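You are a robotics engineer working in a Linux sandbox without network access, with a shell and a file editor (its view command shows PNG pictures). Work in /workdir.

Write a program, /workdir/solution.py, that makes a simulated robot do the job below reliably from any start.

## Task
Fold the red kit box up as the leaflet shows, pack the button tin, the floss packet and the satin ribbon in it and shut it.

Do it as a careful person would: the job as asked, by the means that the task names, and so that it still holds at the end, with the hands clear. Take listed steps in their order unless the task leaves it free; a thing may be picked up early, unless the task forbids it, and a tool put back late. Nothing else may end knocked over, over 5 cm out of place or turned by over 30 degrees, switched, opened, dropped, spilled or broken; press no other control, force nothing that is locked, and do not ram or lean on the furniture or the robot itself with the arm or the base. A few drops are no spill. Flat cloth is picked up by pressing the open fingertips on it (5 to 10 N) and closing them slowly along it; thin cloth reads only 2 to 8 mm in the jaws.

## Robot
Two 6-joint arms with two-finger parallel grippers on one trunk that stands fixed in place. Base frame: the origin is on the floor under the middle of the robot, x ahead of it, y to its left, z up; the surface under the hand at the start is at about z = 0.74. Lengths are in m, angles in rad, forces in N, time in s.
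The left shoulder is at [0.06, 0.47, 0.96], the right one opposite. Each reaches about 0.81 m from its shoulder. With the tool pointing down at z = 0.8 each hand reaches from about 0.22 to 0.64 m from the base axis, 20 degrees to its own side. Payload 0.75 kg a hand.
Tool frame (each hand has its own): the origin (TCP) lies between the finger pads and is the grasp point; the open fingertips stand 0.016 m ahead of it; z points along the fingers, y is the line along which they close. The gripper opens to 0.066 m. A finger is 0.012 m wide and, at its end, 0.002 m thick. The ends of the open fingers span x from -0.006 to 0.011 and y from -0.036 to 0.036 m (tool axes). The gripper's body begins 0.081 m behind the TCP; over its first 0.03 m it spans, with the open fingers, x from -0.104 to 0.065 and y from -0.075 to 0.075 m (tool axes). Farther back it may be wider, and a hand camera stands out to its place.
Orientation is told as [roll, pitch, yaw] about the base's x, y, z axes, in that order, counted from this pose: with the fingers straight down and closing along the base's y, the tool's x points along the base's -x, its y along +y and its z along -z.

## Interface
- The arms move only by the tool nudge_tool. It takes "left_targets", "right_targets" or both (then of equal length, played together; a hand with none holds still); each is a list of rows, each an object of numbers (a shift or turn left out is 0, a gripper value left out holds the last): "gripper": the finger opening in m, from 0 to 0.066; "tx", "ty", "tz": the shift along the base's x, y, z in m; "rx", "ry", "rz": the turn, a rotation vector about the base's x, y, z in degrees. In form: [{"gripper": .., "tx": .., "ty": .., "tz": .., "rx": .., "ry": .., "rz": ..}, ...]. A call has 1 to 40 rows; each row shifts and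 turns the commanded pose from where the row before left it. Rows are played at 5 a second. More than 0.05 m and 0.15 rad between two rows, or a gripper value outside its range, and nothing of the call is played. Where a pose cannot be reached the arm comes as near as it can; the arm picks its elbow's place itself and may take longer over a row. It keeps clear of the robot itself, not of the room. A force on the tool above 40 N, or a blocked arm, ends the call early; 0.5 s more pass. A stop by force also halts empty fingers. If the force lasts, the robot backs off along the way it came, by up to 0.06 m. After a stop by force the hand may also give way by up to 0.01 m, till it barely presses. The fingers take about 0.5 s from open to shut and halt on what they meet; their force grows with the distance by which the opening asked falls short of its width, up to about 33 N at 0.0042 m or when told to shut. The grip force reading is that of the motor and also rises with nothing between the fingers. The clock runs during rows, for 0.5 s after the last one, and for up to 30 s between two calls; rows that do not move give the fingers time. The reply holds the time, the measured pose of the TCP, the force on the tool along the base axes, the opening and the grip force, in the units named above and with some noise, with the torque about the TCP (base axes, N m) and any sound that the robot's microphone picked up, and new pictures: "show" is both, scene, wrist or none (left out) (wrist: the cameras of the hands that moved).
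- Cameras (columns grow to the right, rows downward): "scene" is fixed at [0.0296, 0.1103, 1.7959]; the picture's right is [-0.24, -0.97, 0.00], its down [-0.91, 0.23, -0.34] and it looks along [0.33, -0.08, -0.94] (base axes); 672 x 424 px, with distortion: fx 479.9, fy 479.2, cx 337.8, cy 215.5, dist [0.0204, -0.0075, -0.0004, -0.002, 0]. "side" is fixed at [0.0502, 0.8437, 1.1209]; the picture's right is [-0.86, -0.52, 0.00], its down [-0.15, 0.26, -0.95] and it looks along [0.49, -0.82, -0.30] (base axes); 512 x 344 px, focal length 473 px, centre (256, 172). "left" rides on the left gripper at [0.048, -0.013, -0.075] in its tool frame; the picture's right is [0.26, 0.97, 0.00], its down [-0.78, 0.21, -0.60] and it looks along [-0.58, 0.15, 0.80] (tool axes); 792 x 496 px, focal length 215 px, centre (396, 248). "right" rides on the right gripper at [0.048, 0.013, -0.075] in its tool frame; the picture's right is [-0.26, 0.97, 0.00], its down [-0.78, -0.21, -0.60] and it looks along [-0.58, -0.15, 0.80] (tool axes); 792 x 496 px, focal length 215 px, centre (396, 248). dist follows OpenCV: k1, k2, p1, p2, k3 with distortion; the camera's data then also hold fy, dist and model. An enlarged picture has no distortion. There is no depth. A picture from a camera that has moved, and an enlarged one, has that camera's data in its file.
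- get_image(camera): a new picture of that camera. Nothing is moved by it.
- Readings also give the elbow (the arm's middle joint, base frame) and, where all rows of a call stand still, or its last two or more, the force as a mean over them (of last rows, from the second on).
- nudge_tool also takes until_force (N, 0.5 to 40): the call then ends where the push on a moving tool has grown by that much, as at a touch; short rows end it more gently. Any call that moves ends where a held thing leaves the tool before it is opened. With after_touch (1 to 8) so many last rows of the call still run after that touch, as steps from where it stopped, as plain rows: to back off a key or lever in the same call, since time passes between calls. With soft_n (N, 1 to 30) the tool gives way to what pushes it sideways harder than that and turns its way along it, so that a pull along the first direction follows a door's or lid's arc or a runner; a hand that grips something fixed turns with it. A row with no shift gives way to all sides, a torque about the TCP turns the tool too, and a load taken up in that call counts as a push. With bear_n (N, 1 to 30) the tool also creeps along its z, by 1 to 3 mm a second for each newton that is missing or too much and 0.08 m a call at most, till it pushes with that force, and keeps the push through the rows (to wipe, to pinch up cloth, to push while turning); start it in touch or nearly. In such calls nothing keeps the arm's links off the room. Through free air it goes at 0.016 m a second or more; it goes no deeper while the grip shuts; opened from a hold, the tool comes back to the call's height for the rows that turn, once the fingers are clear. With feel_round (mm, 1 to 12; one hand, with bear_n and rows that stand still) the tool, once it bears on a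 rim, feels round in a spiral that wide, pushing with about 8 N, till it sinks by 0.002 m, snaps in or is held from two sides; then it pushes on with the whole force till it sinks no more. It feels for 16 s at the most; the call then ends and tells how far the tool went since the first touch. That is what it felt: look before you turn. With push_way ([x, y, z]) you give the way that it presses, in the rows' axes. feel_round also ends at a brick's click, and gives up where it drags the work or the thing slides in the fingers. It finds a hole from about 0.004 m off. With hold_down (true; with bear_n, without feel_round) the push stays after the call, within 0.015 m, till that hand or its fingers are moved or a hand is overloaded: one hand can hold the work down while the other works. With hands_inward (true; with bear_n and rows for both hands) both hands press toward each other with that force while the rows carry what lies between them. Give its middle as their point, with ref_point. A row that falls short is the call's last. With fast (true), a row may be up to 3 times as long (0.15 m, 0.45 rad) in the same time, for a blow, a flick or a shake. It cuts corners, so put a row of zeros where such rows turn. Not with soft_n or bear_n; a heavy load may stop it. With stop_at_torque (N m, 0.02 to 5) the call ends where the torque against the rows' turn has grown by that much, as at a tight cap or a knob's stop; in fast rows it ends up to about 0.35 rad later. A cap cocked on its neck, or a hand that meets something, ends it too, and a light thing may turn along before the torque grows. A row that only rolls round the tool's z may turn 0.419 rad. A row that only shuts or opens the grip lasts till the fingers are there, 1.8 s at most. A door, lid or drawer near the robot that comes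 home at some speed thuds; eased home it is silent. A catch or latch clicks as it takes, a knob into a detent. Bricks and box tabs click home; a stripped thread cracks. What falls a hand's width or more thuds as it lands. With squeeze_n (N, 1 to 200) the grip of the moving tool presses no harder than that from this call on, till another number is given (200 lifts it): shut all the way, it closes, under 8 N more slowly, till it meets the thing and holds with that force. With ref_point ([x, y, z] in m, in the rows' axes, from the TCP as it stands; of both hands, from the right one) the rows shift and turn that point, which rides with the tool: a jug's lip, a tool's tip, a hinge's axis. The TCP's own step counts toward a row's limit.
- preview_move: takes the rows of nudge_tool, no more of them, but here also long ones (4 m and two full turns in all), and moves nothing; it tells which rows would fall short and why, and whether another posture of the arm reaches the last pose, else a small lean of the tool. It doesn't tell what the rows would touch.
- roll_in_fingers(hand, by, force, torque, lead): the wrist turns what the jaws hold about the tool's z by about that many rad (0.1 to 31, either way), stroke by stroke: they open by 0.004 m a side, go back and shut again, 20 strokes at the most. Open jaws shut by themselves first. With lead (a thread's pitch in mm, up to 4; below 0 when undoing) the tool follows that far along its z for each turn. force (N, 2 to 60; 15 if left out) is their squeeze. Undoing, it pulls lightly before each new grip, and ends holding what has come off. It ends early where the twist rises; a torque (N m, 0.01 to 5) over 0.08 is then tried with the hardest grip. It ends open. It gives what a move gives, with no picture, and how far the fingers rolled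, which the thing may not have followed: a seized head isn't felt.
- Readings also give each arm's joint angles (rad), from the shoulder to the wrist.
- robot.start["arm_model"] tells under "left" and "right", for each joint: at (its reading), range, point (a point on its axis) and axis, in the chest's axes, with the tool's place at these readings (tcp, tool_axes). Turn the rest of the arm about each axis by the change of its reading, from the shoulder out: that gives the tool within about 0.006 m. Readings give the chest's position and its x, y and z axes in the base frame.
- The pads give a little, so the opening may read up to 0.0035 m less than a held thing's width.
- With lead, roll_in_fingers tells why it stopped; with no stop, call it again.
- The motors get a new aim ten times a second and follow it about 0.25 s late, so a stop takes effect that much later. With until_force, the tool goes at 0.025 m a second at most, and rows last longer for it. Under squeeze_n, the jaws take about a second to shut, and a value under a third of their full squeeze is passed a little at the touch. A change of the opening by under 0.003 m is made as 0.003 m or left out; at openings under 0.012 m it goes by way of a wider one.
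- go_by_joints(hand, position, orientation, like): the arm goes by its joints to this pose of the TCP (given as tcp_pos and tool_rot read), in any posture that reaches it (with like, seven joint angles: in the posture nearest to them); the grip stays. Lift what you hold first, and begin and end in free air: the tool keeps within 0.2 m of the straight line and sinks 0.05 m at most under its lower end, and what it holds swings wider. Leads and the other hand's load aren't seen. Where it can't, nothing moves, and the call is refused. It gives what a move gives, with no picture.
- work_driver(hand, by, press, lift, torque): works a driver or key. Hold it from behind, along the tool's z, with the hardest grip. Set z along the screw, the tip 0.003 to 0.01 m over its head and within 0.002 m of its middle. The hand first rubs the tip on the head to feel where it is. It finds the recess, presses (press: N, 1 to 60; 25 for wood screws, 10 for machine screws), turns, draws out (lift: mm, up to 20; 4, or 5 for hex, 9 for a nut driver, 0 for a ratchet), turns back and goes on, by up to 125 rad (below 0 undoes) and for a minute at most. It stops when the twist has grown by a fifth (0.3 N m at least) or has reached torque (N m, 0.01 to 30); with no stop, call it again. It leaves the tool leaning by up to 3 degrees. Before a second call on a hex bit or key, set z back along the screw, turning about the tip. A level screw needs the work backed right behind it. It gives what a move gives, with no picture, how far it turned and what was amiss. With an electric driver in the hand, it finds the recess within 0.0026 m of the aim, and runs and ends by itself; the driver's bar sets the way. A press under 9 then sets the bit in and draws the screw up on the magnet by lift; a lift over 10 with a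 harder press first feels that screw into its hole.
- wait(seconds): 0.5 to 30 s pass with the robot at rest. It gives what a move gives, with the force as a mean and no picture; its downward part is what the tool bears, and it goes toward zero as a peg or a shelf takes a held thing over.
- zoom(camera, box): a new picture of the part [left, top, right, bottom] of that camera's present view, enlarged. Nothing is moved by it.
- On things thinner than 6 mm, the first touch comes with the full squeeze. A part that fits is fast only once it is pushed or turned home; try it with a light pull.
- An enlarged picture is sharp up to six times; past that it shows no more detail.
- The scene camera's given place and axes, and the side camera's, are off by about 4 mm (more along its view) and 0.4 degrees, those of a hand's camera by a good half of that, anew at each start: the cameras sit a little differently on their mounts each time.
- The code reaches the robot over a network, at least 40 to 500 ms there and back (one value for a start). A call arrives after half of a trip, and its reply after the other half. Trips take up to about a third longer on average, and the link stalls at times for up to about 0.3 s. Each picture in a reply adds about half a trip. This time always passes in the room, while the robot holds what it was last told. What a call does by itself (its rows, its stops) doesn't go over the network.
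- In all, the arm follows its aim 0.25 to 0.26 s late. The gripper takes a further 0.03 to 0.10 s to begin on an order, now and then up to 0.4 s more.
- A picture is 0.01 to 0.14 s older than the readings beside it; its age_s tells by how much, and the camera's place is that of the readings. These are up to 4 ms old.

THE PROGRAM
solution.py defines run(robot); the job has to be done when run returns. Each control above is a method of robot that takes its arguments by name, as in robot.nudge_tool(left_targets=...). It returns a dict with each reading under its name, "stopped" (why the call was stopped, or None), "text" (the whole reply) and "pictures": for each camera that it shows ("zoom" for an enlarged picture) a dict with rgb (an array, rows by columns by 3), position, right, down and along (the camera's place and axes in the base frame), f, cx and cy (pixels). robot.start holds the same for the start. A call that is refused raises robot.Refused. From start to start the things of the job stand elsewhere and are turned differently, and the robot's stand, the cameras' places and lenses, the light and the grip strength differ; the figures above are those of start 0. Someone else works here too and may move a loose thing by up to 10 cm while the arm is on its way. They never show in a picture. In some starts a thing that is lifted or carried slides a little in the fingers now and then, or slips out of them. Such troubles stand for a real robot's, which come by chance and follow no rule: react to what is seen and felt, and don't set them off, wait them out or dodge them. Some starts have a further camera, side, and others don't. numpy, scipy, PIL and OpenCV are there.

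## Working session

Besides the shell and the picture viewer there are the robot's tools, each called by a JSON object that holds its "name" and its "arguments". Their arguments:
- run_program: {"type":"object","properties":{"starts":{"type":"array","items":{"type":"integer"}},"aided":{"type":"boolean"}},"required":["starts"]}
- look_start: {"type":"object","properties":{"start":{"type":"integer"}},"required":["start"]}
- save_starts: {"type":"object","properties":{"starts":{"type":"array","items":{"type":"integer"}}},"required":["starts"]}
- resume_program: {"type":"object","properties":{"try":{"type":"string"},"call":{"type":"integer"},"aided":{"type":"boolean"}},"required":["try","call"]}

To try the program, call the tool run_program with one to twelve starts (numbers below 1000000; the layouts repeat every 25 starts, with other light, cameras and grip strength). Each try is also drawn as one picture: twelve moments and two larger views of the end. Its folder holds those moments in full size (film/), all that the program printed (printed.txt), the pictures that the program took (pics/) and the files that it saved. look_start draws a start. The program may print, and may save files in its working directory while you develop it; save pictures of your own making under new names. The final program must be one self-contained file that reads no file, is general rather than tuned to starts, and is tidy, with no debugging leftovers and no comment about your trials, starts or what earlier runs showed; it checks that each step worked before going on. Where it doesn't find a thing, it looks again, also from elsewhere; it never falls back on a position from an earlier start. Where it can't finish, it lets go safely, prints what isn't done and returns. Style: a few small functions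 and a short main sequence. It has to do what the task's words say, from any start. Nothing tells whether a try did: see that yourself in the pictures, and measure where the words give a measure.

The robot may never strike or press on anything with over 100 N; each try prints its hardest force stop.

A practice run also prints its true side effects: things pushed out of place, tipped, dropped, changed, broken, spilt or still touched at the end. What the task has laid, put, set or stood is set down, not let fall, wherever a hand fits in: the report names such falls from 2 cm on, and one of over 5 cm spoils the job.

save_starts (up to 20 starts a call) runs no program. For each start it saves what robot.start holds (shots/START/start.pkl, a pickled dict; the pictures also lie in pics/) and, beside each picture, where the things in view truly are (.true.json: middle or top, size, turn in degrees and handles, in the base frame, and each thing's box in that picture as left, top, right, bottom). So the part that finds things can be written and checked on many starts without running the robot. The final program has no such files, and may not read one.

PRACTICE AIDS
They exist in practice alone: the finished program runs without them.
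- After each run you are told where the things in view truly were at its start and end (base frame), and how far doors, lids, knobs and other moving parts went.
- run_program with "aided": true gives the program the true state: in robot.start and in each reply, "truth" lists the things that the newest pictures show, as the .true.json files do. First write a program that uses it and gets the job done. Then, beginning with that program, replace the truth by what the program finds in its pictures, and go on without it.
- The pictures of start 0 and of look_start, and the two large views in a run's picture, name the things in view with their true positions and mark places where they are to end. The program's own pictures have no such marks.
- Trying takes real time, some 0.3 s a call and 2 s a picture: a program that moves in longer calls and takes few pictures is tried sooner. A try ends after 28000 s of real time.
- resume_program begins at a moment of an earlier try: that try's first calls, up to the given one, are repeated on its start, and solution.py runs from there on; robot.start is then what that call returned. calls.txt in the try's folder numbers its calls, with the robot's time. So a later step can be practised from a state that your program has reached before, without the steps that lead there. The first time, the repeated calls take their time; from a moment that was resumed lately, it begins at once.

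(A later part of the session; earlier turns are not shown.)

```bash
cd /workdir; cat src/d_vision.py src/e_job.py
```

```text
# ------------------------------------------------------------------ vision

class View:
    """A picture with its camera."""

    def __init__(self, picture):
        self.rgb = picture["rgb"]
        U, _, V = np.linalg.svd(np.array([picture["right"], picture["down"], picture["along"]]).T)
        self.camera = pose(1000 * np.array(picture["position"]), U @ V)
        self.focal = np.array([picture["f"], picture.get("fy", picture["f"])])
        self.centre = np.array([picture["cx"], picture["cy"]]) - 0.5
        self.dist = picture.get("dist", [0] * 5)
        self.log = np.log(cv2.GaussianBlur(self.rgb.astype("f"), (0, 0), 0.7) + 6)
        self.redness = self.log @ np.float32([1, -1.5, 0.5])
        dark = (self.log[..., 0] < np.log(120)) & (self.log[..., 0] - self.log[..., 2] < 0.55)
        item = self.log[..., 1:].max(axis=-1) - self.log[..., 0] > 0.3
        self.votes = np.where(dark | item, 0, np.where(self.redness > 0.45, 1, -1)).astype("f")

    def project(self, points, camera=None):
        p = carry(inv(self.camera if camera is None else camera), points)
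        x, y = np.moveaxis(p[..., :2] / np.maximum(p[..., 2:], 1), -1, 0)
        k1, k2, p1, p2, k3 = self.dist
        r = np.minimum(x * x + y * y, 2)
        s = 1 + r * (k1 + r * (k2 + r * k3))
        bent = [x * s + 2 * p1 * x * y + p2 * (r + 2 * x * x), y * s + p1 * (r + 2 * y * y) + 2 * p2 * x * y]
        return np.stack(bent, -1) * self.focal + self.centre

    def through(self, pixels):
        """Points on the lines of sight of these pixels."""
        rays = np.insert((pixels - self.centre) / self.focal, 2, 1, axis=-1)
        return carry(self.camera, 100 * rays)

    def shows(self, pixels):
        return np.all((pixels > 1) & (pixels < np.array(self.rgb.shape[1::-1]) - 2), axis=-1)


def sample(image, pixels):
    return cv2.remap(image, pixels.astype("f"), None, cv2.INTER_LINEAR, borderMode=cv2.BORDER_REPLICATE)


def outline_samples(spacing=3.0):
    """Points along all panels' edges: the panel's number, the point, the outward normal."""
    found = []
    for number, (name, (_, _, _, outline)) in enumerate(PANELS.items()):
        for corners, sign in [(outline, 1)] + [(slot[::-1], -1) for slot in SLOTS if name == "base"]:
            corners = np.c_[corners, np.zeros(len(corners))]
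            for a, b in zip(corners, np.roll(corners, -1, 0)):
                count = int(norm(b - a) / spacing)
                normal = sign * np.cross(unit(b - a), Z)
                found += [(number, a + (b - a) * (k + 0.5) / count, normal) for k in range(count)]
    return [np.array(column) for column in zip(*found)]


def blank_map():
    """The flat blank at two pixels a millimetre: each panel's number, and -1 beside it."""
    chart = np.full((1600, 1600), -1, np.int16)
    shapes = [(panel[3], number) for number, panel in enumerate(PANELS.values())] + [(s, -1) for s in SLOTS]
    for corners, number in shapes:
        cv2.fillPoly(chart, [np.int32(np.round(2 * np.array(corners) + 800))], number)
    return chart


EDGE_PANEL, EDGE_POINT, EDGE_NORMAL = outline_samples()
BLANK = blank_map()


def first_hit(frames, eye, points):
    """The panel that each ray from the eye through a point meets first (-1: none), and how far off."""
    panel, depth = np.full(len(points), -1), np.full(len(points), np.inf)
    for number, frame in enumerate(inv(frames)):
        start, ray = carry(frame, eye), (points - eye) @ frame[:3, :3].T
        t = -start[2] / (ray[:, 2] + 1e-9)
        column, row = np.clip(2 * (start + t[:, None] * ray)[:, :2] + 800.5, 0, 1599).astype(int).T
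        hit = (BLANK[row, column] == number) & (t > 0) & (t < depth)
        panel[hit], depth[hit] = number, t[hit]
    return panel, depth


def panel_frames(box):
    return np.array([box.panel(name) for name in PANELS])


def placed(frames, points, which=slice(None)):
    T = frames[EDGE_PANEL[which]]
    return np.einsum("nij,nj->ni", T[:, :3, :3], points) + T[:, :3, 3]


def visible_edges(view, camera, box):
    """The edge samples that should show: indices, flat points, pixels, normals, card behind them."""
    frames, eye = panel_frames(box), camera[:3, 3]
    middle, faces = placed(frames, EDGE_POINT), frames[EDGE_PANEL, :3, 2]
    facing = np.sum(faces * (eye - middle), axis=1) / norm(eye - middle, axis=1)
    flat = EDGE_POINT + np.sign(facing)[:, None] * Z * CARD / 2
    pixels = view.project(placed(frames, flat), camera)
    along = view.project(placed(frames, flat + np.cross(Z, EDGE_NORMAL)), camera) - pixels
    outward = view.project(placed(frames, flat + EDGE_NORMAL), camera) - pixels
    normals = along[:, ::-1] * [1, -1] / (norm(along, axis=1)[:, None] + 1e-9)
    normals *= np.sign(np.sum(normals * outward, axis=1))[:, None]
    hidden = first_hit(frames, eye, placed(frames, EDGE_POINT - EDGE_NORMAL))[1] < 0.99
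    behind = first_hit(frames, eye, placed(frames, EDGE_POINT + 3 * EDGE_NORMAL))[0]
    alike = (behind >= 0) & (abs(np.sum(faces * frames[behind, :3, 2], axis=1)) > 0.9)
    ahead = carry(inv(camera), middle)[:, 2] > 20
    which = np.flatnonzero(ahead & view.shows(pixels) & ~hidden & ~alike)
    return which, flat[which], pixels[which], normals[which], behind[which] >= 0


def edge_offsets(view, pixels, normals, on_card, reach):
    """How far along each normal the picture has the card's edge; NaN where it has none."""
    steps = np.arange(-reach - 2, reach + 2.1, 0.5)
    line = pixels[:, None] + steps[None, :, None] * normals[:, None]
    red, light = sample(view.redness, line), sample(view.log[..., 0], line)
    votes = sample(view.votes, line) * view.shows(line)
    inner, outer = votes[:, :-8], votes[:, 8:]
    reddening, dimming = red[:, 3:-5] - red[:, 5:-3], light[:, 3:-5] - light[:, 5:-3]
    border = (inner > 0.5) & (outer < -0.5) & (red[:, :-8] - red[:, 8:] > 0.3)
    fold = (np.maximum(inner, outer) > 0.5) & (np.minimum(abs(inner), abs(outer)) > 0.3)
    slope = np.where(on_card[:, None], fold * (np.hypot(reddening, dimming) - 0.03), border * reddening)
    steps, index = steps[4:-4], np.arange(len(pixels))
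    best = np.argmax(slope * np.exp(-0.5 * (steps / reach) ** 2), axis=1)
    around = np.arange(-2, 3)
    weight = np.maximum(slope[index[:, None], np.clip(best[:, None] + around, 0, len(steps) - 1)], 0) ** 2
    offsets = steps[best] + 0.5 * weight @ around / (weight.sum(axis=1) + 1e-9)
    return np.where(slope[index, best] > 0.03, offsets, np.nan)


def fit_edges(view, model, sigma, reaches=(40, 28, 18, 12, 8, 5, 3, 3)):
    """Fit model(x) -> (camera, box) to the picture. Returns x and its covariance."""
    sigma = np.array(sigma, float)
    x, covariance = 0 * sigma, np.diag(sigma ** 2)
    for reach in reaches:
        which, flat, pixels, normals, on_card = visible_edges(view, *model(x))
        if len(which) < 10:
            break
        offsets = edge_offsets(view, pixels, normals, on_card, reach)
        ok = ~np.isnan(offsets)
        slopes = []
        for nudge in 0.01 * np.eye(len(x)):
            camera, box = model(x + nudge)
            moved = view.project(placed(panel_frames(box), flat[ok], which[ok]), camera) - pixels[ok]
            slopes.append(np.sum(moved * normals[ok], axis=1) / 0.01)
        J, step, scale = np.array(slopes).T, 0 * x, max(0.8, reach / 5)
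        for _ in range(8):
            error = offsets[ok] - J @ step
            weight = np.where(on_card[ok], 0.1, 0.25) / (scale ** 2 + error ** 2)
            covariance = inv(J.T @ (weight[:, None] * J) + np.diag(sigma ** -2))
            step = covariance @ (J.T @ (weight * offsets[ok]) - x / sigma ** 2)
        x = x + step
    return x, covariance


PIVOT = pose(90 * Z)


def fit_camera(view, box):
    """Move the view's camera to where the box's outline shows it. Returns the covariance about the pivot."""
    pivot = view.camera @ PIVOT

    def model(x):
        return pivot @ twist(x) @ inv(PIVOT), box

    x, covariance = fit_edges(view, model, [15, 15, 15, 4, 4, 4])
    view.camera = model(x)[0]
    return covariance


def shifted(box, x):
    """The box moved on the table by x, y and a turn."""
    return Box(pose([x[0], x[1], 0]) @ turn(Z, x[2], box.frame[:3, 3]) @ box.frame, box.angles)


def agreement(view, box):
    """The share of the box's outline, where no hand hides it, that the picture confirms."""
    _, _, pixels, normals, on_card = visible_edges(view, view.camera, box)
    if not len(pixels):
        return 0
    beside = sample(view.votes, np.array([pixels - 4 * normals, pixels + 4 * normals]))
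    plain = ~on_card & np.all(abs(beside) > 0.5, axis=0)
    return np.sum(plain & ~np.isnan(edge_offsets(view, pixels, normals, on_card, 3))) / max(20, plain.sum())


def likeness(view, box):
    """How well the picture shows the box in this shape: by its red area and by its edges."""
    _, _, pixels, normals, on_card = visible_edges(view, view.camera, box)
    if not len(pixels):
        return 0
    grid = np.mgrid[:view.rgb.shape[1]:6, :view.rgb.shape[0]:6].reshape(2, -1).T
    columns, rows = grid[first_hit(panel_frames(box), view.camera[:3, 3], view.through(grid))[0] >= 0].T
    found = ~np.isnan(edge_offsets(view, pixels, normals, on_card, 2))
    return 3 * view.votes[rows, columns].sum() + np.sum(found - 0.5 * abs(sample(view.votes, pixels[None])[0]))


def angles_to_try(name, step):
    low = -60 if "ear" in name.split() else 0
    return range(low, {"inner": 184, "front": 97, "back": 97, "lid": 97}.get(name, 116), step)


def scan(view, box, creases):
    """Try these creases at all angles. Two shapes can look alike, so keep the best one and its best rival."""
    trials = product(*(angles_to_try(name, 4 * len(creases)) for name in creases))
    ranked = sorted(trials, key=lambda angles: -likeness(view, box.folded(dict(zip(creases, angles)))))
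    rivals = [angles for angles in ranked if norm(np.subtract(angles, ranked[0])) > 14]
    return [box.folded(dict(zip(creases, angles))) for angles in ranked[:1] + rivals[:1]]


def refine(view, box, doubt, creases):
    """Fit the box's place, so far good to `doubt` mm, these creases, and those that still stand loose."""
    loose = [name for name in PANELS if ("side" in name or "ear" in name or name in ("front", "inner"))
             and box.angles["inner"] < 170 and max(box.angles[name], box.angles[PANELS[name][0]]) > 35]
    names = sorted({*creases, *loose})

    def model(x):
        return view.camera, shifted(box, x).folded({name: box.angles[name] + a for name, a in zip(names, x[3:])})

    sigma = [doubt, doubt, doubt / 3] + [8 if name in (*creases, "inner") else 3 for name in names]
    reaches = [reach for reach in (30, 20, 12, 8, 5, 3, 3) if reach <= max(8, 3 * doubt)]
    return model(fit_edges(view, model, sigma, reaches)[0])[1]


# The table as seen from above: rows run along x and columns along y.
MAP_STEP = 2.5
MAP_X, MAP_Y = np.arange(0, 900, MAP_STEP), np.arange(-750, 750, MAP_STEP)
MAP = np.stack(np.meshgrid(MAP_X, MAP_Y, indexing="ij"), -1)
ON_TABLE = (abs(MAP[..., 1]) < 660) & (MAP[..., 0] > 170)


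def level(places, height):
    return np.insert(places, 2, TABLE + height, axis=-1)


def from_above(view, image, height=0.0):
    """A picture laid on a level plane; zero where it shows nothing, or only at a grazing angle."""
    points = level(MAP, height)
    pixels, rays = view.project(points), points - view.camera[:3, 3]
    laid = sample(image, pixels)
    laid[~view.shows(pixels) | (rays @ view.camera[:3, 2] < 20) | (norm(rays, axis=-1) > -2.2 * rays[..., 2])] = 0
    return laid


def find_box(view, shapes):
    """Where on the table one of these shapes lies, or None."""
    votes = cv2.copyMakeBorder(from_above(view, view.votes), 160, 160, 160, 160, cv2.BORDER_CONSTANT)
    trials = []
    for box in shapes:
        places = MAP[:320, :320] - MAP[160, 160] + box.frame[:2, 3]
        hit = first_hit(panel_frames(box), view.camera[:3, 3], level(places, 0).reshape(-1, 3))[0]
        outline = (hit >= 0).reshape(320, 320).astype("f")
        for yaw in np.arange(-70, 71, 2.0):
            template = cv2.warpAffine(outline, cv2.getRotationMatrix2D((160, 160), yaw, 1), (320, 320))
            _, score, _, (column, row) = cv2.minMaxLoc(cv2.matchTemplate(votes, template, cv2.TM_CCORR))
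            shift = np.array([row * MAP_STEP, MAP_Y[0] + column * MAP_STEP]) - box.frame[:2, 3]
            trials.append((score / outline.sum(), shifted(box, [*shift, yaw])))
    score, box = max(trials, key=lambda trial: trial[0])
    return box if score > 0.4 else None


TIN, FLOSS, SPOOL = "button tin", "floss packet", "satin ribbon"
ITEMS = {TIN: (70, 42), FLOSS: (85, 36), SPOOL: (50, 50)}
ITEM_HEIGHT = 18


def bare_table(view):
    """Where the view shows the table's wood."""
    red, green, blue = np.moveaxis(from_above(view, view.log), -1, 0)
    return (red - blue > 0.5) & (red > green) & (from_above(view, view.votes) < 0)


def far_obstacles(view):
    """Where, far out on the table, something larger than the items stands, such as the leaflet."""
    covered = np.uint8(~bare_table(view) & (MAP[..., 0] > 580))
    return MAP[cv2.morphologyEx(covered, cv2.MORPH_OPEN, np.ones((25, 25))) > 0]


def mean_under(image, mask):
    return cv2.filter2D(image, -1, np.float32(mask / mask.sum()))


def ring_mean(image, inner=9, outer=19):
    radius = norm(MAP[:23, :23] - MAP[11, 11], axis=-1)
    return mean_under(image, (inner <= radius) & (radius <= outer))


def oblong(name, yaw, margin):
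    places = (MAP[:51, :51] - MAP[25, 25]) @ about_z(np.radians(yaw))[:2, :2]
    return np.clip(0.5 + np.min(np.array(ITEMS[name]) / 2 + margin - abs(places), axis=-1) / MAP_STEP, 0, 1)


def find_oblong(view, name, height, colour):
    """Find an item by its colour and size. Glare and the fingers count neither for nor against."""
    warm = (view.log[..., 0] - view.log[..., 2] > 0.45) & (view.log[..., 0] > np.log(70))
    top, bottom = (cv2.morphologyEx(from_above(view, np.float32(np.where(colour, 1, -1 * warm)), h),
                                    cv2.MORPH_CLOSE, np.ones((5, 5))) for h in (height, height - ITEM_HEIGHT))
    votes = np.minimum(top, bottom)
    coloured, yaws = np.maximum(votes, 0), np.arange(0, 180, 6)
    scores = np.array([mean_under(votes, oblong(name, yaw, 0))
                       - mean_under(coloured, oblong(name, yaw, 14) - oblong(name, yaw, 6)) for yaw in yaws])
    scores *= ON_TABLE
    if scores.max() < 0.35:
        return None
    turns, rows, columns = good = np.nonzero(scores > scores.max() - 0.05)
    weights = scores[good] - scores.max() + 0.05
    yaw = np.angle(weights @ np.exp(2j * np.radians(yaws[turns])), deg=True) / 2
    return np.r_[weights @ MAP[rows, columns] / weights.sum(), yaw]


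def find_spool(view, height, expected):
    """The ribbon's spool has a yellow label with a white middle and a white rim."""
    red, green, blue = np.moveaxis(from_above(view, view.log, height), -1, 0)
    pale = blue - 0.7 * green
    label, rim = ring_mean(pale), ring_mean(pale, 22.3, 24.6)
    contrast = np.minimum(ring_mean(pale, 0, 4) - label, 2 * (rim - label))
    score = contrast / (np.sqrt(abs(ring_mean(pale ** 2) - label ** 2)) + 0.03)
    score += 0.9 * (norm(MAP - expected[:2], axis=-1) < 20)
    score *= ON_TABLE & (ring_mean(red) > np.log(60)) & (ring_mean(green - blue) > 0.15) & (ring_mean(red - green) < 0.55)
    return np.r_[MAP.reshape(-1, 2)[score.argmax()], 0] if score.max() > 2.3 else None


def find_item(view, name, expected=0 * Z, height=ITEM_HEIGHT):
    """An item's x, y and turn, or None."""
    red, green, blue = np.moveaxis(view.log, -1, 0)
    if name == TIN:
        return find_oblong(view, name, height, (blue - red > 0.25) & (blue - green > 0.18))
    if name == FLOSS:
        return find_oblong(view, name, height, (green - red > 0.25) & (green - blue > 0.25))
    return find_spool(view, height, expected)


# ------------------------------------------------- looking and calibrating

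class Job:
    """The robot's two arms and what is known of the box and the items."""

    def __init__(self, robot):
        self.robot = robot
        self.arms = [Arm(robot, "left"), Arm(robot, "right")]
        self.box, self.items, self.obstacles = None, {}, None
        self.calibrated, self.scene_error = False, np.eye(4)

    @property
    def side(self):
        """+1 if the box's front wall faces the left arm, -1 if it faces the right one."""
        return round(np.linalg.det(self.box.frame))

    @property
    def front(self):
        return self.arms[self.side < 0]

    @property
    def rear(self):
        return self.arms[self.side > 0]

    def headroom(self, arm):
        """The height of all that stands up from the box in this hand's way; the lid is in the rear hand's alone."""
        return np.clip(self.box.top, 30, 110 if arm is self.front else 250)

    def fly(self, arm, T, opening=None):
        arm.fly(T, opening, self.headroom(arm) + 45)

    def picture(self, camera):
        return View(self.robot.get_image(camera=camera)["pictures"][camera])

    def scene(self):
        view = self.picture("scene")
        view.camera = inv(self.scene_error) @ view.camera
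        return view

    def view(self, arm):
        view = self.picture(arm.name)
        view.camera = true_camera(arm, arm.joints, view.camera, arm.zero, arm.mount)
        return view


def true_camera(arm, joints, told, zero, mount):
    return arm.forward(joints + zero) @ mount @ inv(arm.forward(joints)) @ told


def let_up(arm):
    if arm.load.any():
        arm.send(arm.bear(0 * Z) + arm.move(raised(arm.goal, 20)))


def park(arm):
    let_up(arm)
    arm.fly(pose((270, 470 * arm.side, TABLE + 240), tool_axes(Z - 0.2 * X, X)), OPEN, height=220)


def search(job, what, find):
    """Look for something with the scene camera, and then with each hand from several lookouts."""
    for arm in job.arms:
        park(arm)
    found = find(job.scene())
    for arm in job.arms:
        for y, facing in [(400, 1), (200, 1), (340, -1), (450, -1)]:
            if found is None:
                behind = facing * arm.side * Y
                arm.fly(pose((440, y * arm.side, TABLE + 230), tool_axes(Z + 0.5 * behind, behind)), height=230)
                found = find(job.view(arm))
                park(arm)
    if found is None:
        raise Trouble(f"can't find {what}")
    return found


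def adjust(job, shots):
    """Find the joints' zeros, the cameras' mounts and the blank's place that explain all shots."""
    box, arm_sigma = job.box, [0.01, 0.006, 0.006, 0.035, 0.035, 0.035, 2.5, 2.5, 2.5, 0.3, 0.3, 0.3]
    sigma, play_in_joints = np.r_[arm_sigma, arm_sigma, 30, 30, 5], np.diag(np.repeat([0.3, 0.1], 3) ** 2)

    def misfit(x):
        errors = []
        for arm, joints, told, from_box, covariance in shots:
            own = x[:12] if arm.side > 0 else x[12:24]
            held = true_camera(arm, joints, told, own[:6], twist(own[6:])) @ PIVOT
            error = inv(shifted(box, x[24:]).frame @ from_box @ PIVOT) @ held
            errors += [*inv(np.linalg.cholesky(covariance + play_in_joints))
                       @ np.r_[error[:3, 3], rotation_between(pose(), error)]]
        return np.r_[errors, x / sigma]

    fit = least_squares(misfit, 0 * sigma, x_scale=sigma)
    for arm, own in zip(job.arms, fit.x[:24].reshape(2, 12)):
        arm.zero, arm.mount = own[:6], twist(own[6:])
    job.box = shifted(box, fit.x[24:])
    return abs(fit.fun[:-len(sigma)]).max()


def shoot_blank(job, arm):
    """See the flat blank from several sides; yields the readings with the camera's pose as the blank shows it."""
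    flip, middle = np.array([1, arm.side, 1]), job.box.spot("back", 0, 0)[1] * Y
    for place, back, bulge in [((410, 150), (-0.2, 0.1, 1), X), ((400, 80), (-0.45, 0.3, 1), -Y),
                               ((400, 140), (0.2, -0.1, 1), -X - Y), ((420, 110), (-0.3, -0.25, 1), X - Y),
                               ((420, 70), (0.1, 0.5, 1), X + Y)]:
        poses = [pose((*place, TABLE + 120) * flip + share * middle, tool_axes(back * flip, bulge * flip))
                 for share in (0.8, 0.6, 0.4, 0.2, 0)]
        arm.fly(next(filter(arm.reaches, poses), poses[-1]), OPEN)
        view = job.picture(arm.name)
        told = view.camera
        view.camera = true_camera(arm, arm.joints, told, arm.zero, arm.mount)
        covariance = fit_camera(view, job.box)
        if agreement(view, job.box) > 0.7:
            yield arm, arm.joints, told, inv(job.box.frame) @ view.camera, covariance
    park(arm)


def calibrate(job):
    """Find the blank, and learn from it where the hands and the cameras truly are."""
    for arm in job.arms:
        arm.zero, arm.mount = np.zeros(6), np.eye(4)
    blanks = [Box(lying_at(430, 0, 0, side)) for side in (1, -1)]
    job.box = search(job, "the blank", lambda view: find_box(view, blanks))
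    shots, misfit = [], 0
    for arm in job.arms:
        for shot in shoot_blank(job, arm):
            shots.append(shot)
            misfit = adjust(job, shots)
        if sum(shot[0] is arm for shot in shots) < 3 or misfit > 8:
            raise Trouble("the views of the blank don't agree")
    job.scene_error = refine(job.scene(), job.box, 10, ()).frame @ inv(job.box.frame)
    job.obstacles = far_obstacles(job.scene())
    job.calibrated = True


def look(job, arm, *creases, doubt=3):
    """Measure the box's place and these creases with a hand's camera."""
    view = job.view(arm)
    box = max((refine(view, shape, doubt, creases) for shape in scan(view, job.box, creases)), key=partial(likeness, view))
    if agreement(view, box) < 0.4:
        raise Trouble("the box isn't where it should be")
    job.box = box


def end_of(job, arm):
    """Mirrors box coordinates so that y points to this arm's end of the box."""
    return np.array([1, 1 if arm is job.front else -1, 1])


def stand_by(job, arm, out):
    """Hold a hand over its end of the box, with its camera on the box."""
    end, height = end_of(job, arm), max(110, job.headroom(arm) + 50)
    let_up(arm)
    job.fly(arm, pose(carry(job.box.frame, (0, out, height) * end), job.box.axes((-5, 28) * end[:2], Y * end)), OPEN)


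def survey(job, arm, *creases, doubt=3):
    on_lid = any("lid" == PANELS[name][0] or name == "back" for name in creases)
    stand_by(job, arm, 360 if on_lid and arm is job.rear else 170)
    look(job, arm, *creases, doubt=doubt)
```

```bash
cd /workdir; cat src/f_fold.py
```

```text
# ----------------------------------------------------------------- folding

def slide(job, target):
    """Slide the box to a place, with a fingertip of each hand on it."""
    angles, plans = job.box.angles, {}
    on_front = 0 if angles["front"] > 20 else 40 if angles["near side"] > 20 else 105
    spots = np.array([[0, on_front, CARD / 2], [0, -200, CARD / 2]])
    tracks = np.stack([carry(blend(job.box.frame, target, share), spots * (1 + share / 100))
                       for share in np.linspace(0, 1, 6)], axis=1)
    seconds = norm(tracks[:, -1] - tracks[:, 0], axis=1).max() / 60
    for arm, track in sorted(zip((job.front, job.rear), tracks), key=lambda hand: -norm(hand[0].load)):
        way = unit(track[-1] - track[0])
        track = track + np.outer(np.linspace(0, 8, 6), way)
        for lean in (0.35, 0.6, 0.85):
            R = tool_axes(Z + lean * (arm.side * Y - 0.3 * X), X + arm.side * Y)
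            start, *poses = (pose(place - fingertip(R, SHUT, toward=[-Z]), R) for place in track)
            if arm.reaches(start, raised(start, 90), poses[-1], raised(poses[-1], 70)):
                break
        let_up(arm)
        job.fly(arm, raised(start, 15), SHUT)
        plans[arm] = (arm.move(start, seconds=0.4) + arm.bear(-8 * Z) + arm.bear(4 * way - 8 * Z)
                      + arm.move(*poses, speed=200, seconds=seconds))
    play(plans)
    play({arm: arm.bear(0 * Z) + arm.move(raised(arm.goal, 70), speed=100) for arm in plans})
    job.box.frame = target
    stand_by(job, job.rear, 360)
    survey(job, job.front, doubt=10)


def press(job, arm, spot, R, load):
    """Set the shut fingers on a spot of the box and keep pushing."""
    T = pose(carry(job.box.frame, spot) - fingertip(R, SHUT, toward=[-Z]), R)
    let_up(arm)
    job.fly(arm, raised(T, 15), SHUT)
    arm.send(arm.move(T) + arm.bear(load))


def hold(job, arm, y, brace=np.zeros(3), lean=28):
    """Hold the box down on the table, braced against a push."""
    end = end_of(job, arm)
    press(job, arm, (0, y, CARD / 2), job.box.axes((0, lean) * end[:2], Y * end), brace - 25 * Z)


def spread_for(name):
    """The opening that keeps the idle finger off the card, and the gripper off its neighbours."""
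    return OPEN if PANELS[name][1][0] else 40


def at_edge(job, name, along, R, radius, angle=0, above=0):
    """The pose with a fingertip on the level of a panel's outer face, at this distance from its crease."""
    flat = Box(job.box.frame)
    outward = flat.way(PANELS[name][1])
    spot = flat.folded({name: angle}).spot(name, along, radius, above - CARD / 2)
    return pose(spot - fingertip(R, spread_for(name), outward, [-Z, -outward]), R)


def lift_edge(job, arm, name, at, length, force):
    """Push a fingertip against a flat panel's edge and swing it up."""
    flat, out = Box(job.box.frame), PANELS[name][1]
    outward = flat.way(out)
    job.fly(arm, at(length + 22, above=12), spread_for(name))
    arm.send(arm.move(at(length + 6)) + arm.bear(-6 * (Z + outward)) + arm.move(at(length - 2), speed=15)
             + arm.bear(-6 * Z - (force + 2) * outward) + 2 * [STILL])
    arm.send(arm.bear(-force * outward) + 2 * [STILL])
    rows = []
    for angle in (2, 6, 12, 18, 24, 30, 36, 42):
        arm.load = -force * flat.folded({name: angle / 2}).way(out, name)
        rows += arm.step(arm.solve(at(length - 2, angle)))
    arm.send(rows + [STILL] + arm.bear(0 * Z) + arm.move(at(length + 10, 40), at(length + 22, 12)))
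    job.box.angles[name] = 15


def set_ajar(job, arm, name, along, length, R):
    """Lift a panel by its edge till a finger fits under it; try harder, and at a slant, where the finger slips."""
    slanted = turn(np.cross(Z, job.box.way(PANELS[name][1])), 12)[:3, :3] @ R
    for force, axes in [(10, R), (15, R), (15, slanted)] * 3:
        if job.box.slope(name) > 6:
            return
        at = partial(at_edge, job, name, along, axes)
        if axes is R or arm.reaches(at(length + 24), at(length - 4, 42), arm.above(at(length + 24), job.headroom(arm) + 45)):
            lift_edge(job, arm, name, at, length, force)
            look(job, arm, name)
    if job.box.slope(name) <= 6:
        raise Trouble(f"the {name} doesn't come up")


def touching(box, name, along, out, R, opening, finger=None, depth=0):
    """The pose in which a fingertip touches a panel's outer face."""
    tip = fingertip(R, opening, finger, [box.way(Z, name)], depth)
    return pose(box.spot(name, along, out, -CARD / 2) - tip, R)


def crease(job, arm, name, least, push):
    """Fold a panel over and hold it there, till it springs back to no less than `least` degrees."""
    top, extra, seconds = (least + 7) / 0.57, 0, 8
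    survey(job, arm, name)
    for attempt in range(5):
        if job.box.angles[name] >= least:
            return
        if attempt and job.box.angles[name] > 45:
            extra, seconds = min(9, extra + least + 4 - job.box.angles[name]), seconds + 5
        way_back = push(min(172, top + extra))
        job.robot.wait(seconds=seconds)
        arm.go(*way_back)
        job.box.angles[name] = least + 4
        survey(job, arm, name)
    raise Trouble(f"the {name} doesn't stay folded")


def fold_flap(job, arm, name, least, along, length, R):
    """Get a finger under a flap that lies on the table, and fold it over."""
    outward = job.box.way(PANELS[name][1])

    def at(angle, out=length - 10):
        return touching(job.box.folded({name: angle}), name, along, out, R, spread_for(name), outward)

    def push(top):
        set_ajar(job, arm, name, along, length, R)
        first = max(job.box.angles[name] - 30, 3)
        job.fly(arm, at(first, length + 12), spread_for(name))
        arm.go(*map(at, np.linspace(first, top, 16)))
        return map(at, np.linspace(top, least - 25, 10))

    crease(job, arm, name, least, push)


def fold_side(job, end):
    out = ENDS[end] * X
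    hold(job, job.rear, -38, job.box.way(5 * out))
    fold_flap(job, job.front, end + " side", 83, 12, 52, job.box.axes((12 * out[0], 22), Y))


def fold_front_ear(job, end):
    """Take an ear between the slightly open fingers and turn it in."""
    arm, name, sign = job.front, end + " front ear", ENDS[end]

    def at(box, opening):
        R = tool_axes(Z, -sign * box.way(Y, name))
        return touching(box, name, sign * 101, 46, R, opening, -box.way(Z, name))

    def sweep(start, stop):
        return [at(job.box.folded({name: a, end + " side": 88}), 8) for a in np.linspace(start, stop, 14)]

    def push(top):
        job.fly(arm, pose(job.box.way(-10 * Z, name)) @ at(job.box, 26), 26)
        rows = arm.move(*sweep(job.box.angles[name], top))
        arm.send([dict(rows[0], gripper=0.008), *rows[1:]])
        return sweep(top, 70)

    crease(job, arm, name, 70, push)


def fold_front_ears(job):
    hold(job, job.rear, -110)
    for end in ENDS:
        fold_front_ear(job, end)


def crease_inner_wall(job):
    """Bend the inner wall back over the front wall while the other hand holds that down."""
    arm, R = job.front, job.box.axes((0, 38), X)

    def at(angle, out=32):
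        return touching(job.box.folded({"inner": angle}), "inner", 20, out, R, SHUT)

    def push(top):
        set_ajar(job, arm, "inner", 0, 50, job.box.axes((22, 17), X))
        first = max(job.box.angles["inner"] - 30, 3)
        job.fly(arm, at(first, 62), SHUT)
        arm.go(*map(at, np.linspace(first, min(top, 148), 16), np.linspace(42, 32, 16)))
        return map(at, np.linspace(min(top, 148), 50, 10))

    hold(job, job.rear, 91, job.box.way(5 * Y), lean=33)
    crease(job, arm, "inner", 72, push)


def on_front_wall(box, angle, out=42, along=0):
    return touching(box.folded({"front": angle}), "front", along, out, box.axes((0, 35), X), OPEN, box.way(Y))


def raise_front_wall(job, angle):
    first = np.clip(job.box.angles["front"] - 30, 3, 18)
    job.fly(job.front, on_front_wall(job.box, first, 80), OPEN)
    job.front.go(*(on_front_wall(job.box, a) for a in np.linspace(first, angle, 12)))


def stand_side(job, end):
    """Push a side upright, so that its ear is low enough for the inner wall to pass over it."""
    name, R = end + " side", job.box.axes((0, 20), Y)
    outside, inside = (touching(job.box.folded({name: a}), name, 10, 42, R, OPEN, job.box.way(PANELS[name][1]))
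                       for a in (62, 97))
    job.fly(job.front, outside, OPEN)
    job.front.send(job.front.move(inside) + 2 * [STILL] + job.front.move(outside))


def spanning(box, one, other):
    """Pose and opening that put the two fingertips on two spots."""
    R = tool_axes(Z - unit(other - one)[2] * unit(other - one), box.way(X))
    return pose((one + other) / 2 - fingertip(R, SHUT), R), min(OPEN, norm(other - one))


def follow(arm, stations, **options):
    """Go through poses and openings, one in each row."""
    rows = arm.move(stations[0][0], speed=100)
    rows = [dict(row, gripper=stations[0][1] / 1000) for row in rows]
    for T, opening in stations:
        rows += [dict(row, gripper=opening / 1000) for row in arm.step(arm.solve(T))]
    arm.send(rows, **options)


def straddling(box, roll):
    """One fingertip on the upright front wall and the other on the inner wall."""
    box = box.folded({"front": 85, "inner": roll, "rim": max(box.angles["rim"], roll - 125)})
    inner = box.spot("inner", 45, np.interp(roll, (110, 150), (42, 35)), -CARD / 2)
    return spanning(box, inner, box.spot("front", 45, min(42, inner[2] - TABLE), -CARD / 2))


def on_hem(box, y, lean):
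    R = box.axes((0, lean), X)
    return pose(carry(box.frame, (45, y, 13)) - fingertip(R, SHUT), R)


def roll_over(job):
    """Roll the inner wall over the ears and pinch it against the front wall. False if it jams."""
    arm = job.front
    raise_front_wall(job, 80)
    arm.go(on_front_wall(job.box, 85, along=45))
    first = min(job.box.angles["inner"] - 12, 76)
    follow(arm, [straddling(job.box, a) for a in np.linspace(first, 172, 24)], squeeze_n=15)
    for attempt in range(3):
        start, rocked, end = (on_hem(job.box, *place) for place in ((75, -4), (79, 12), (82, 0)))
        arm.send([{"gripper": 0.024}] + arm.move(start), squeeze_n=200)
        arm.send([{"gripper": 0.0}] + 2 * [STILL] + arm.move(rocked, seconds=1) + arm.move(end, seconds=1))
        if arm.opening < 10:
            return True
    return False


def seat_tabs(job):
    """Press on the rim with the other hand, and ease the pinch so that the tabs drop into their slots."""
    pincher, arm, R = job.front, job.rear, job.box.axes((-26, -4), Y)
    T = pose(carry(job.box.frame, (-55, 82, 56)) - fingertip(R, SHUT, toward=[-Z]), R)
    aside = pose(job.box.way((0, -220, 30))) @ T
    let_up(arm)
    arm.go(pose(job.box.way((0, -60, 50))) @ arm.goal, speed=100)
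    job.fly(arm, aside)
    arm.send(arm.move(raised(T, 20), speed=100) + arm.move(T))
    for force in (30, 18, 32):
        arm.send(arm.bear(-force * Z))
        pincher.grip(12)
        pincher.grip(SHUT)
    pincher.grip(30)
    let_up(arm)
    arm.go(aside, speed=100)


def crease_front_wall(job):
    def push(top):
        set_ajar(job, job.front, "front", 0, 58, job.box.axes((0, 15), X))
        raise_front_wall(job, 86)
        return (on_front_wall(job.box, a) for a in np.linspace(86, 25, 8))

    hold(job, job.rear, -60, job.box.way(5 * Y))
    crease(job, job.front, "front", 36, push)


def front_stands(job):
    """An unlocked front wall springs back."""
    locked = {"front": 90, "rim": 90, "inner": 180, **{end + part: 90 for end in ENDS for part in (" side", " front ear")}}
    job.box.angles.update(locked)
    survey(job, job.front, "front")
    stands = job.box.angles["front"] > 78
    job.box.angles.update(locked if stands else dict(front=50, rim=0, inner=90))
    return stands


def lock_front_wall(job):
    """Swing the front wall up, roll it over the ears and lock its two tabs, which click, in the base."""
    for attempt in range(5):
        hold(job, job.rear, -60, job.box.way(5 * Y))
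        for end in ENDS:
            stand_side(job, end)
        pinched = roll_over(job)
        if pinched:
            seat_tabs(job)
        job.front.grip(OPEN)
        if (sum(arm.clicks for arm in job.arms) >= 2 or pinched and attempt >= 2) and front_stands(job):
            return
        survey(job, job.front, "front", "inner")
    raise Trouble("the front wall doesn't lock")


def hold_by_rim(job):
    press(job, job.front, (0, 81, 53), job.box.axes((0, 30), Y), -12 * Z)


def fold_back_ear(job, end):
    """Sweep an ear round with one finger. It has to stay in past the back wall's crease, or it blocks that wall."""
    arm, name, R = job.rear, end + " back ear", job.box.axes((0, -8), -Y)

    def at(angle):
        return touching(job.box.folded({name: angle}), name, ENDS[end] * 111, 42, R, OPEN,
                        job.box.way(-ENDS[end] * X), depth=18)

    def push(top):
        first = job.box.angles[name] - 20 if job.box.angles[name] > 40 else min(job.box.angles[name], 0) - 16
        job.fly(arm, at(first), OPEN)
        arm.go(*map(at, np.linspace(first, top, 20)))
        return map(at, np.linspace(top, 70, 10))

    hold_by_rim(job)
    crease(job, arm, name, 88, push)


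def fold_wing(job, end):
    out = ENDS[end] * X
    press(job, job.front, (-35 * out[0], -195, CARD / 2), job.box.axes((0, 22), Y), job.box.way(5 * out) - 25 * Z)
    fold_flap(job, job.rear, end + " wing", 86, -255, 44.7, job.box.axes((12 * out[0], -18 - 6 * out[0]), -Y))


def fold_lid_flap(job):
    press(job, job.front, (0, -160, CARD / 2), job.box.axes((0, 26), Y), job.box.way(-5 * Y) - 25 * Z)
    fold_flap(job, job.rear, "flap", 58, 0, 44.8, job.box.axes((16, -5), X))


def lift_lid(job, top):
    """Take the lid by its flap and swing it up, pulled taut so that only the back wall's crease gives."""
    arm, flat = job.rear, job.box.folded({"back": 0, "lid": 0})

    def at(angle):
        box = flat.folded({"back": angle, "flap": min(flat.angles["flap"] + 4, 132 - angle)})
        R = tool_axes(box.way(-Y, "flap"), box.way(X))
        return pose(box.spot("flap", 0, 22) - fingertip(R, SHUT), R)

    def swing(start, stop):
        rows = []
        for angle in np.linspace(start, stop, 18):
            arm.load = flat.folded({"back": angle}).way(-4 * Y, "lid")
            rows += arm.step(arm.solve(at(angle)))
        return rows

    job.fly(arm, at(job.box.angles["back"]), 40)
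    arm.grip(SHUT, 15)
    arm.send(swing(job.box.angles["back"], top))
    job.robot.wait(seconds=2)
    arm.send(swing(top, 18) + arm.bear(0 * Z))
    arm.grip(40)
    arm.go(pose(-60 * arm.goal[:3, 2]) @ arm.goal)
    job.box.angles["back"] = 18


def under_lid(box, back):
    """The pose in which the shut fingers bear the lid from behind."""
    lean, out = np.interp(back, (13, 26), (56, 78)), np.interp(back, (20, 40, 90), (154, 130, 50))
    return touching(box.folded({"back": back, "lid": 0}), "lid", 0, out, box.axes((0, -lean), X), SHUT, depth=8)


def raise_back_wall(job):
    arm, first = job.rear, np.clip(0.72 * job.box.angles["back"], 12, 24)
    job.fly(arm, pose(job.box.way(-35 * Y)) @ under_lid(job.box, first), SHUT)
    arm.go(*(under_lid(job.box, a) for a in np.linspace(first, 90, 20)))


def fold_back_wall(job):
    """Lift the lid till a finger fits under it, and then crease the back wall upright."""
    hold(job, job.front, 15, lean=20)
    for attempt in range(5):
        survey(job, job.rear, "back")
        if job.box.angles["back"] > 27:
            return let_up(job.front)
        if job.box.angles["back"] < 15:
            lift_lid(job, 60)
            continue
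        raise_back_wall(job)
        job.robot.wait(seconds=8)
        job.rear.go(*(under_lid(job.box, a) for a in np.linspace(90, 22, 16)))
        job.rear.go(pose(job.box.way(-50 * Y)) @ job.rear.goal)
        job.box.angles["back"] = 34
    raise Trouble("the back wall doesn't come up")
```

```bash
cd /workdir; cat src/g_pack.py src/h_shut.py; cat dev/all.py; cat /tmp/w/s6.py
```

```text
# --------------------------------------------------------------- the items

PLACES_IN_BOX = {TIN: (28, 30), FLOSS: (-30, 20), SPOOL: (16, -41)}
WORK_AREAS = [(595, -320, 165), (535, -395, 275)]  # far limit, limit on the lid's side, limit on the front's
GRASP_HEIGHT = 4
HAND_OUTLINE = [(-115, 0, 0), (0, 78, 0), (62, 0, 0), (0, -78, 0)]


def half_spans(name, yaw):
    """How far an item that is turned by yaw reaches along x and along y."""
    return norm(about_z(np.radians(yaw))[:2, :2] * ITEMS[name], axis=1) / 2


def in_work_area(job, places, spans):
    x, y = places[..., 0], job.side * places[..., 1]
    return np.any([(x < far + spans[0]) & (low - spans[1] < y) & (y < high + spans[1])
                   for far, low, high in WORK_AREAS], axis=0)


def in_box(job, name):
    place = job.items[name]
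    middle = carry(inv(job.box.frame), level(place[:2], 0))[:2]
    return np.all(abs(middle) + half_spans(name, place[2] - job.box.yaw) < 86)


def room_around(job, name, places):
    """The distance from these places to the nearest other item."""
    return np.min([norm(places - place[:2], axis=-1) for other, place in job.items.items() if other != name], axis=0)


def locate(job, name):
    job.items[name] = search(job, "the " + name, lambda view: find_item(view, name))


def sight(job, view, name, expected=None):
    """Note where the view shows an item. False if it doesn't."""
    place = find_item(view, name, job.items.get(name, 0 * Z) if expected is None else expected)
    if place is not None:
        job.items[name] = place
    return place is not None


def clear_of_obstacles(job, T):
    """The gripper's body is high enough to overhang the foot of the leaflet, which leans back."""
    return all(x < 632 or norm(job.obstacles - (x, y), axis=1).min(initial=99) > 30 for x, y, _ in carry(T, HAND_OUTLINE))


def upright_over(job, arm, place, yaws):
    """The easiest pose with the fingers straight down around an item at this place, or None."""
    poses = [pose(level(place[:2], GRASP_HEIGHT + 16), tool_axes(Z, about_z(np.radians(yaw))[:, 0])) for yaw in yaws]
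    poses = [T for T in poses if arm.reaches(T, pose([5, -5 * arm.side, 0]) @ T, raised(T, 75)) and clear_of_obstacles(job, T)]
    return min(poses, key=lambda T: norm(rotation_between(arm.goal, T)), default=None)


def grasp_pose(job, arm, name):
    place = job.items[name]
    return upright_over(job, arm, place, range(0, 360, 30) if name == SPOOL else (place[2], place[2] + 180))


def leaning_onto(job, arm, name):
    """The pose for an item that is too far off for an upright grasp: around the spool, or on top of the others."""
    place = level(job.items[name][:2], GRASP_HEIGHT if name == SPOOL else ITEM_HEIGHT)
    home = unit((arm.shoulder - place) * [1, 1, 0])
    for short, lean in product((0, 6, 12), np.arange(0.4, 1.3, 0.05)):
        R = tool_axes(Z + lean * home, -home)
        T = pose(place + short * home - fingertip(R, SHUT, toward=[-Z]), R)
        if arm.reaches(pose(-7 * home) @ T, T, raised(T, 75)):
            return T
    raise Trouble(f"the {name} is out of reach")


def approach(job, arm, name):
    T = grasp_pose(job, arm, name)
    return leaning_onto(job, arm, name) if T is None else T


def close_in(job, arm, name, height):
    """Come down over an item, and follow it if it has been moved. False if it is lost from sight."""
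    job.fly(arm, raised(approach(job, arm, name), height), OPEN)
    for attempt in range(4):
        if not sight(job, job.view(arm), name):
            return False
        T = raised(approach(job, arm, name), 28)
        if norm(T[:3, 3] - arm.goal[:3, 3]) < 5 and norm(rotation_between(arm.goal, T)) < 6:
            return True
        arm.fly(T, height=85)
    return False


def pull_in(job, arm, name):
    """Slide an item toward the shoulder: the spool between the fingers, the others under a fingertip."""
    place, T = job.items[name][:2], approach(job, arm, name)
    home = unit((arm.shoulder - T[:3, 3]) * [1, 1, 0])
    ways = [70 * about_z(angle) @ home for angle in (0, 0.4, -0.4, 0.8, -0.8)]
    way = max(ways, key=lambda way: min(105, room_around(job, name, place + way[:2])))
    while not arm.reaches(pose(way) @ T, raised(pose(way) @ T, 30)) and norm(way) > 5:
        way *= 0.8
    if name != SPOOL:
        T = pose(-4 * home) @ T
        arm.grip(SHUT)
        arm.send(arm.move(T, speed=30) + arm.bear(-7 * Z) + arm.move(pose(way) @ T))
        let_up(arm)
    elif grasp(job, arm, name):
        arm.go(pose(way) @ arm.goal)
        release(arm)
    job.items[name][:2] += way[:2]


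def grasp(job, arm, name):
    """Take the item that the hand is right over. False if the fingers don't find it."""
    arm.go(pose((arm.goal - arm.tool)[:3, 3]) @ approach(job, arm, name), speed=30)
    if abs(arm.grip(SHUT, squeeze=8) - ITEMS[name][1]) < 7:
        arm.taken_at = arm.goal
    else:
        arm.grip(OPEN)
    return arm.taken_at is not None


def release(arm):
    arm.grip(min(OPEN, arm.opening + 12))
    arm.taken_at = None
    arm.go(arm.above(arm.goal, 90), speed=80)


def carry_to(job, arm, place, rim, height):
    """Carry the held item at this height to just over the rim around a place."""
    T = upright_over(job, arm, place, (place[2], place[2] + 180))
    if T is None:
        raise Trouble(f"the {arm.name} hand can't set anything down at {np.round(place[:2])}")
    if arm.goal[0, 3] > 530:
        arm.fly(pose((510 - arm.goal[0, 3]) * X) @ arm.above(arm.goal, height), height=height)
    arm.fly(raised(T, rim + 14), height=height)


def set_down(job, arm, name, place, floor):
    """See how the item sits in the fingers, set it down at the place, and see where it lies."""
    drop = arm.tool[2, 3] - (TABLE + GRASP_HEIGHT + 16)
    held = find_item(job.view(arm), name, arm.tool[:3, 3], ITEM_HEIGHT + drop)
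    over = pose([*(place[:2] - (arm.tool[:2, 3] if held is None else held[:2])), 0]) @ arm.goal
    arm.go(raised(over, -5), raised(over, floor - drop), speed=40)
    release(arm)
    arm.grip(OPEN)
    if not sight(job, job.view(arm), name, place):
        locate(job, name)


def relocate(job, name, done, put):
    """Pick an item up and put it elsewhere, till it is seen to lie where it should."""
    for attempt in range(8):
        if done():
            return
        arm, other = job.arms if job.items[name][1] > 0 else job.arms[::-1]
        park(other)
        if not close_in(job, arm, name, 70 - 18 * (attempt % 2)):
            locate(job, name)
        elif grasp_pose(job, arm, name) is None:
            pull_in(job, arm, name)
        elif not done() and grasp(job, arm, name):
            put(arm)
    raise Trouble(f"the {name} can't be moved")


def parking_place(job, view, name):
    """A bare spot on the item's side of the table that the folding doesn't need, or None."""
    place = job.items[name]
    side = np.sign(place[1])
    bare = bare_table(view) | (norm(MAP - place[:2], axis=-1) < 0.5 * ITEMS[name][0] + 8)
    free = (cv2.erode(np.uint8(bare), np.ones((48, 26))) > 0) & ~in_work_area(job, MAP, (55, 36))
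    free &= (room_around(job, name, MAP) > 105) & (abs(MAP[..., 0] - 435) < 135) & (side * MAP[..., 1] > 0)
    return min(MAP[free], key=lambda spot: norm(spot - (450, 400 * side)), default=None)


def move_aside(job, name):
    def out_of_the_way():
        return not in_work_area(job, job.items[name], half_spans(name, job.items[name][2]))

    def put(arm):
        carry_to(job, arm, spot, 0, max(62, job.box.top + 40))
        set_down(job, arm, name, spot, 0)
        park(arm)

    if not out_of_the_way():
        spot = np.r_[search(job, "room for the " + name, lambda view: parking_place(job, view, name)), 0]
        relocate(job, name, out_of_the_way, put)


def clear_table(job):
    """Move the items out of the part of the table that the folding needs."""
    view = job.scene()
    for name in ITEMS:
        if not sight(job, view, name) and name not in job.items:
            locate(job, name)
    for name in sorted(ITEMS, key=lambda name: job.items[name][0]):
        move_aside(job, name)


def pack(job, name):
    def spot():
        x, y = PLACES_IN_BOX[name]
        return np.r_[carry(job.box.frame, (x, job.side * y, 0))[:2], job.box.yaw + 90]

    def put(arm):
        carry_to(job, arm, spot(), 53, 90 if arm is job.front else job.box.top + 42)
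        look(job, arm)
        set_down(job, arm, name, spot(), CARD)

    relocate(job, name, lambda: in_box(job, name), put)


# ---------------------------------------------------------------- shutting

def across_hinge(box, lid):
    """Pose and opening with one fingertip on the upright back wall and the other on the lid."""
    box = box.folded({"back": 90, "lid": lid})
    return spanning(box, box.spot("lid", 0, 50, -CARD / 2), box.spot("back", 0, 38, -CARD / 2))


def lower_lid(job, start, stop):
    follow(job.rear, [across_hinge(job.box, a) for a in np.arange(start, stop + 1, 2)])


def tuck_flap(job):
    """Bend the flap in, and keep it so till its edge is down behind the front wall."""
    arm, box, R = job.front, job.box, job.box.axes((0, 52), Y)

    def at(y, z):
        return pose(carry(box.frame, (0, y, z)) - fingertip(R, SHUT), R)

    arm.go(pose(box.way(35 * Y)) @ arm.goal, at(125, 100), at(84, 98), at(70, 92), at(63, 86))
    tips, lids = np.linspace((63, 86), (70, 66), 14), np.linspace(68, 83, 14)
    play({arm: sum((arm.step(arm.solve(at(*tip))) for tip in tips), []),
          job.rear: sum((job.rear.step(job.rear.solve(across_hinge(box, a)[0])) for a in lids), [])})
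    arm.go(at(120, 95))


def bring_lid_over(job):
    """One hand brings the lid over, while the other keeps the box from sliding away and tucks the flap in."""
    arm, backstop = job.rear, touching(job.box, "front", 0, 40, job.box.axes((0, 45), Y), SHUT)
    job.fly(job.front, pose(job.box.way(15 * Y)) @ backstop, SHUT)
    job.front.go(backstop)
    behind = pose(job.box.way(-14 * Y)) @ across_hinge(job.box, 14)[0]
    if job.box.angles["back"] < 65:
        raise_back_wall(job)
        arm.go(pose(job.box.way(-14 * Y)) @ arm.goal)
        follow(arm, [(behind, OPEN)])
    else:
        job.fly(arm, pose(job.box.way(-40 * Y)) @ behind, OPEN)
    job.box.angles.update(back=84, lid=57, flap=90)
    lower_lid(job, 14, 68)
    tuck_flap(job)
    lower_lid(job, 83, 93)
    job.robot.wait(seconds=15)
    arm.go(*(pose(job.box.way(step)) @ arm.goal for step in ((0, -15, 15), (0, -100, 90))))
    job.robot.wait(seconds=5)


def lid_gap(job):
    """By how many degrees the lid is seen to stand open."""
    survey(job, job.front, "back", "lid", doubt=6)
    return 180 - job.box.angles["back"] - job.box.angles["lid"]


def contents_show(job):
    view = job.view(job.front)
    return any(find_item(view, name) is not None for name in (TIN, FLOSS))


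def check_contents(job):
    """Pack again whatever is seen to lie outside the box."""
    for arm in job.arms:
        park(arm)
    view = job.scene()
    for name in ITEMS:
        sight(job, view, name)
        pack(job, name)


def shut(job):
    if job.box.angles["lid"] < 30:
        check_contents(job)
        park(job.rear)
        survey(job, job.front)
        bring_lid_over(job)
    for attempt in range(5):
        park(job.rear)
        gap = lid_gap(job)
        if gap > 10 or contents_show(job):
            bring_lid_over(job)
        elif gap > 4:
            press(job, job.front, (0, 62, 52), job.box.axes((0, 20), Y), -10 * Z)
        else:
            return
    raise Trouble("the lid doesn't stay shut")
def script(job): steps(job)
QUIET[0]=True
for DX,DY in ((0,0),(14,0),(-14,0),(0,14),(0,-14),(10,10),(10,-10),(-10,10),(-10,-10)):
  o=[]
  for name,place,arm,along,length,lean,bulge in (('near side',(447,0),job.front,12,52,(-12,22),Y),('far side',(375,45),job.front,12,52,(12,22),Y),('inner',(391,-25),job.front,0,50,(22,17),X),('front',(391,-25),job.front,0,58,(0,15),X),
      ('far wing',(390,130),job.rear,-255,44.7,(12,-24),-Y),('near wing',(430,170),job.rear,-255,44.7,(-12,-12),-Y),('flap',(430,170),job.rear,0,44.8,(16,-5),X)):
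    job.box=Box(lying_at(place[0]+DX,(place[1]+DY)*SIDE,0,SIDE)); cnt=[0]; _le=lift_edge
    def le(job,arm,name,*a):
        _le(job,arm,name,*a); cnt[0]+=1; job.box.angles[name]=0
    lift_edge=le; stand_by(job,arm,170 if arm is job.front else 360)
    try: set_ajar(job,arm,name,along,length,job.box.axes(lean,bulge))
    except Trouble as e: o.append(f"{name}:{cnt[0]}"+('' if 'come up' in str(e) else ' '+str(e)[-18:]))
    lift_edge=_le
  print(DX,DY,*o,sep=' | ')
```

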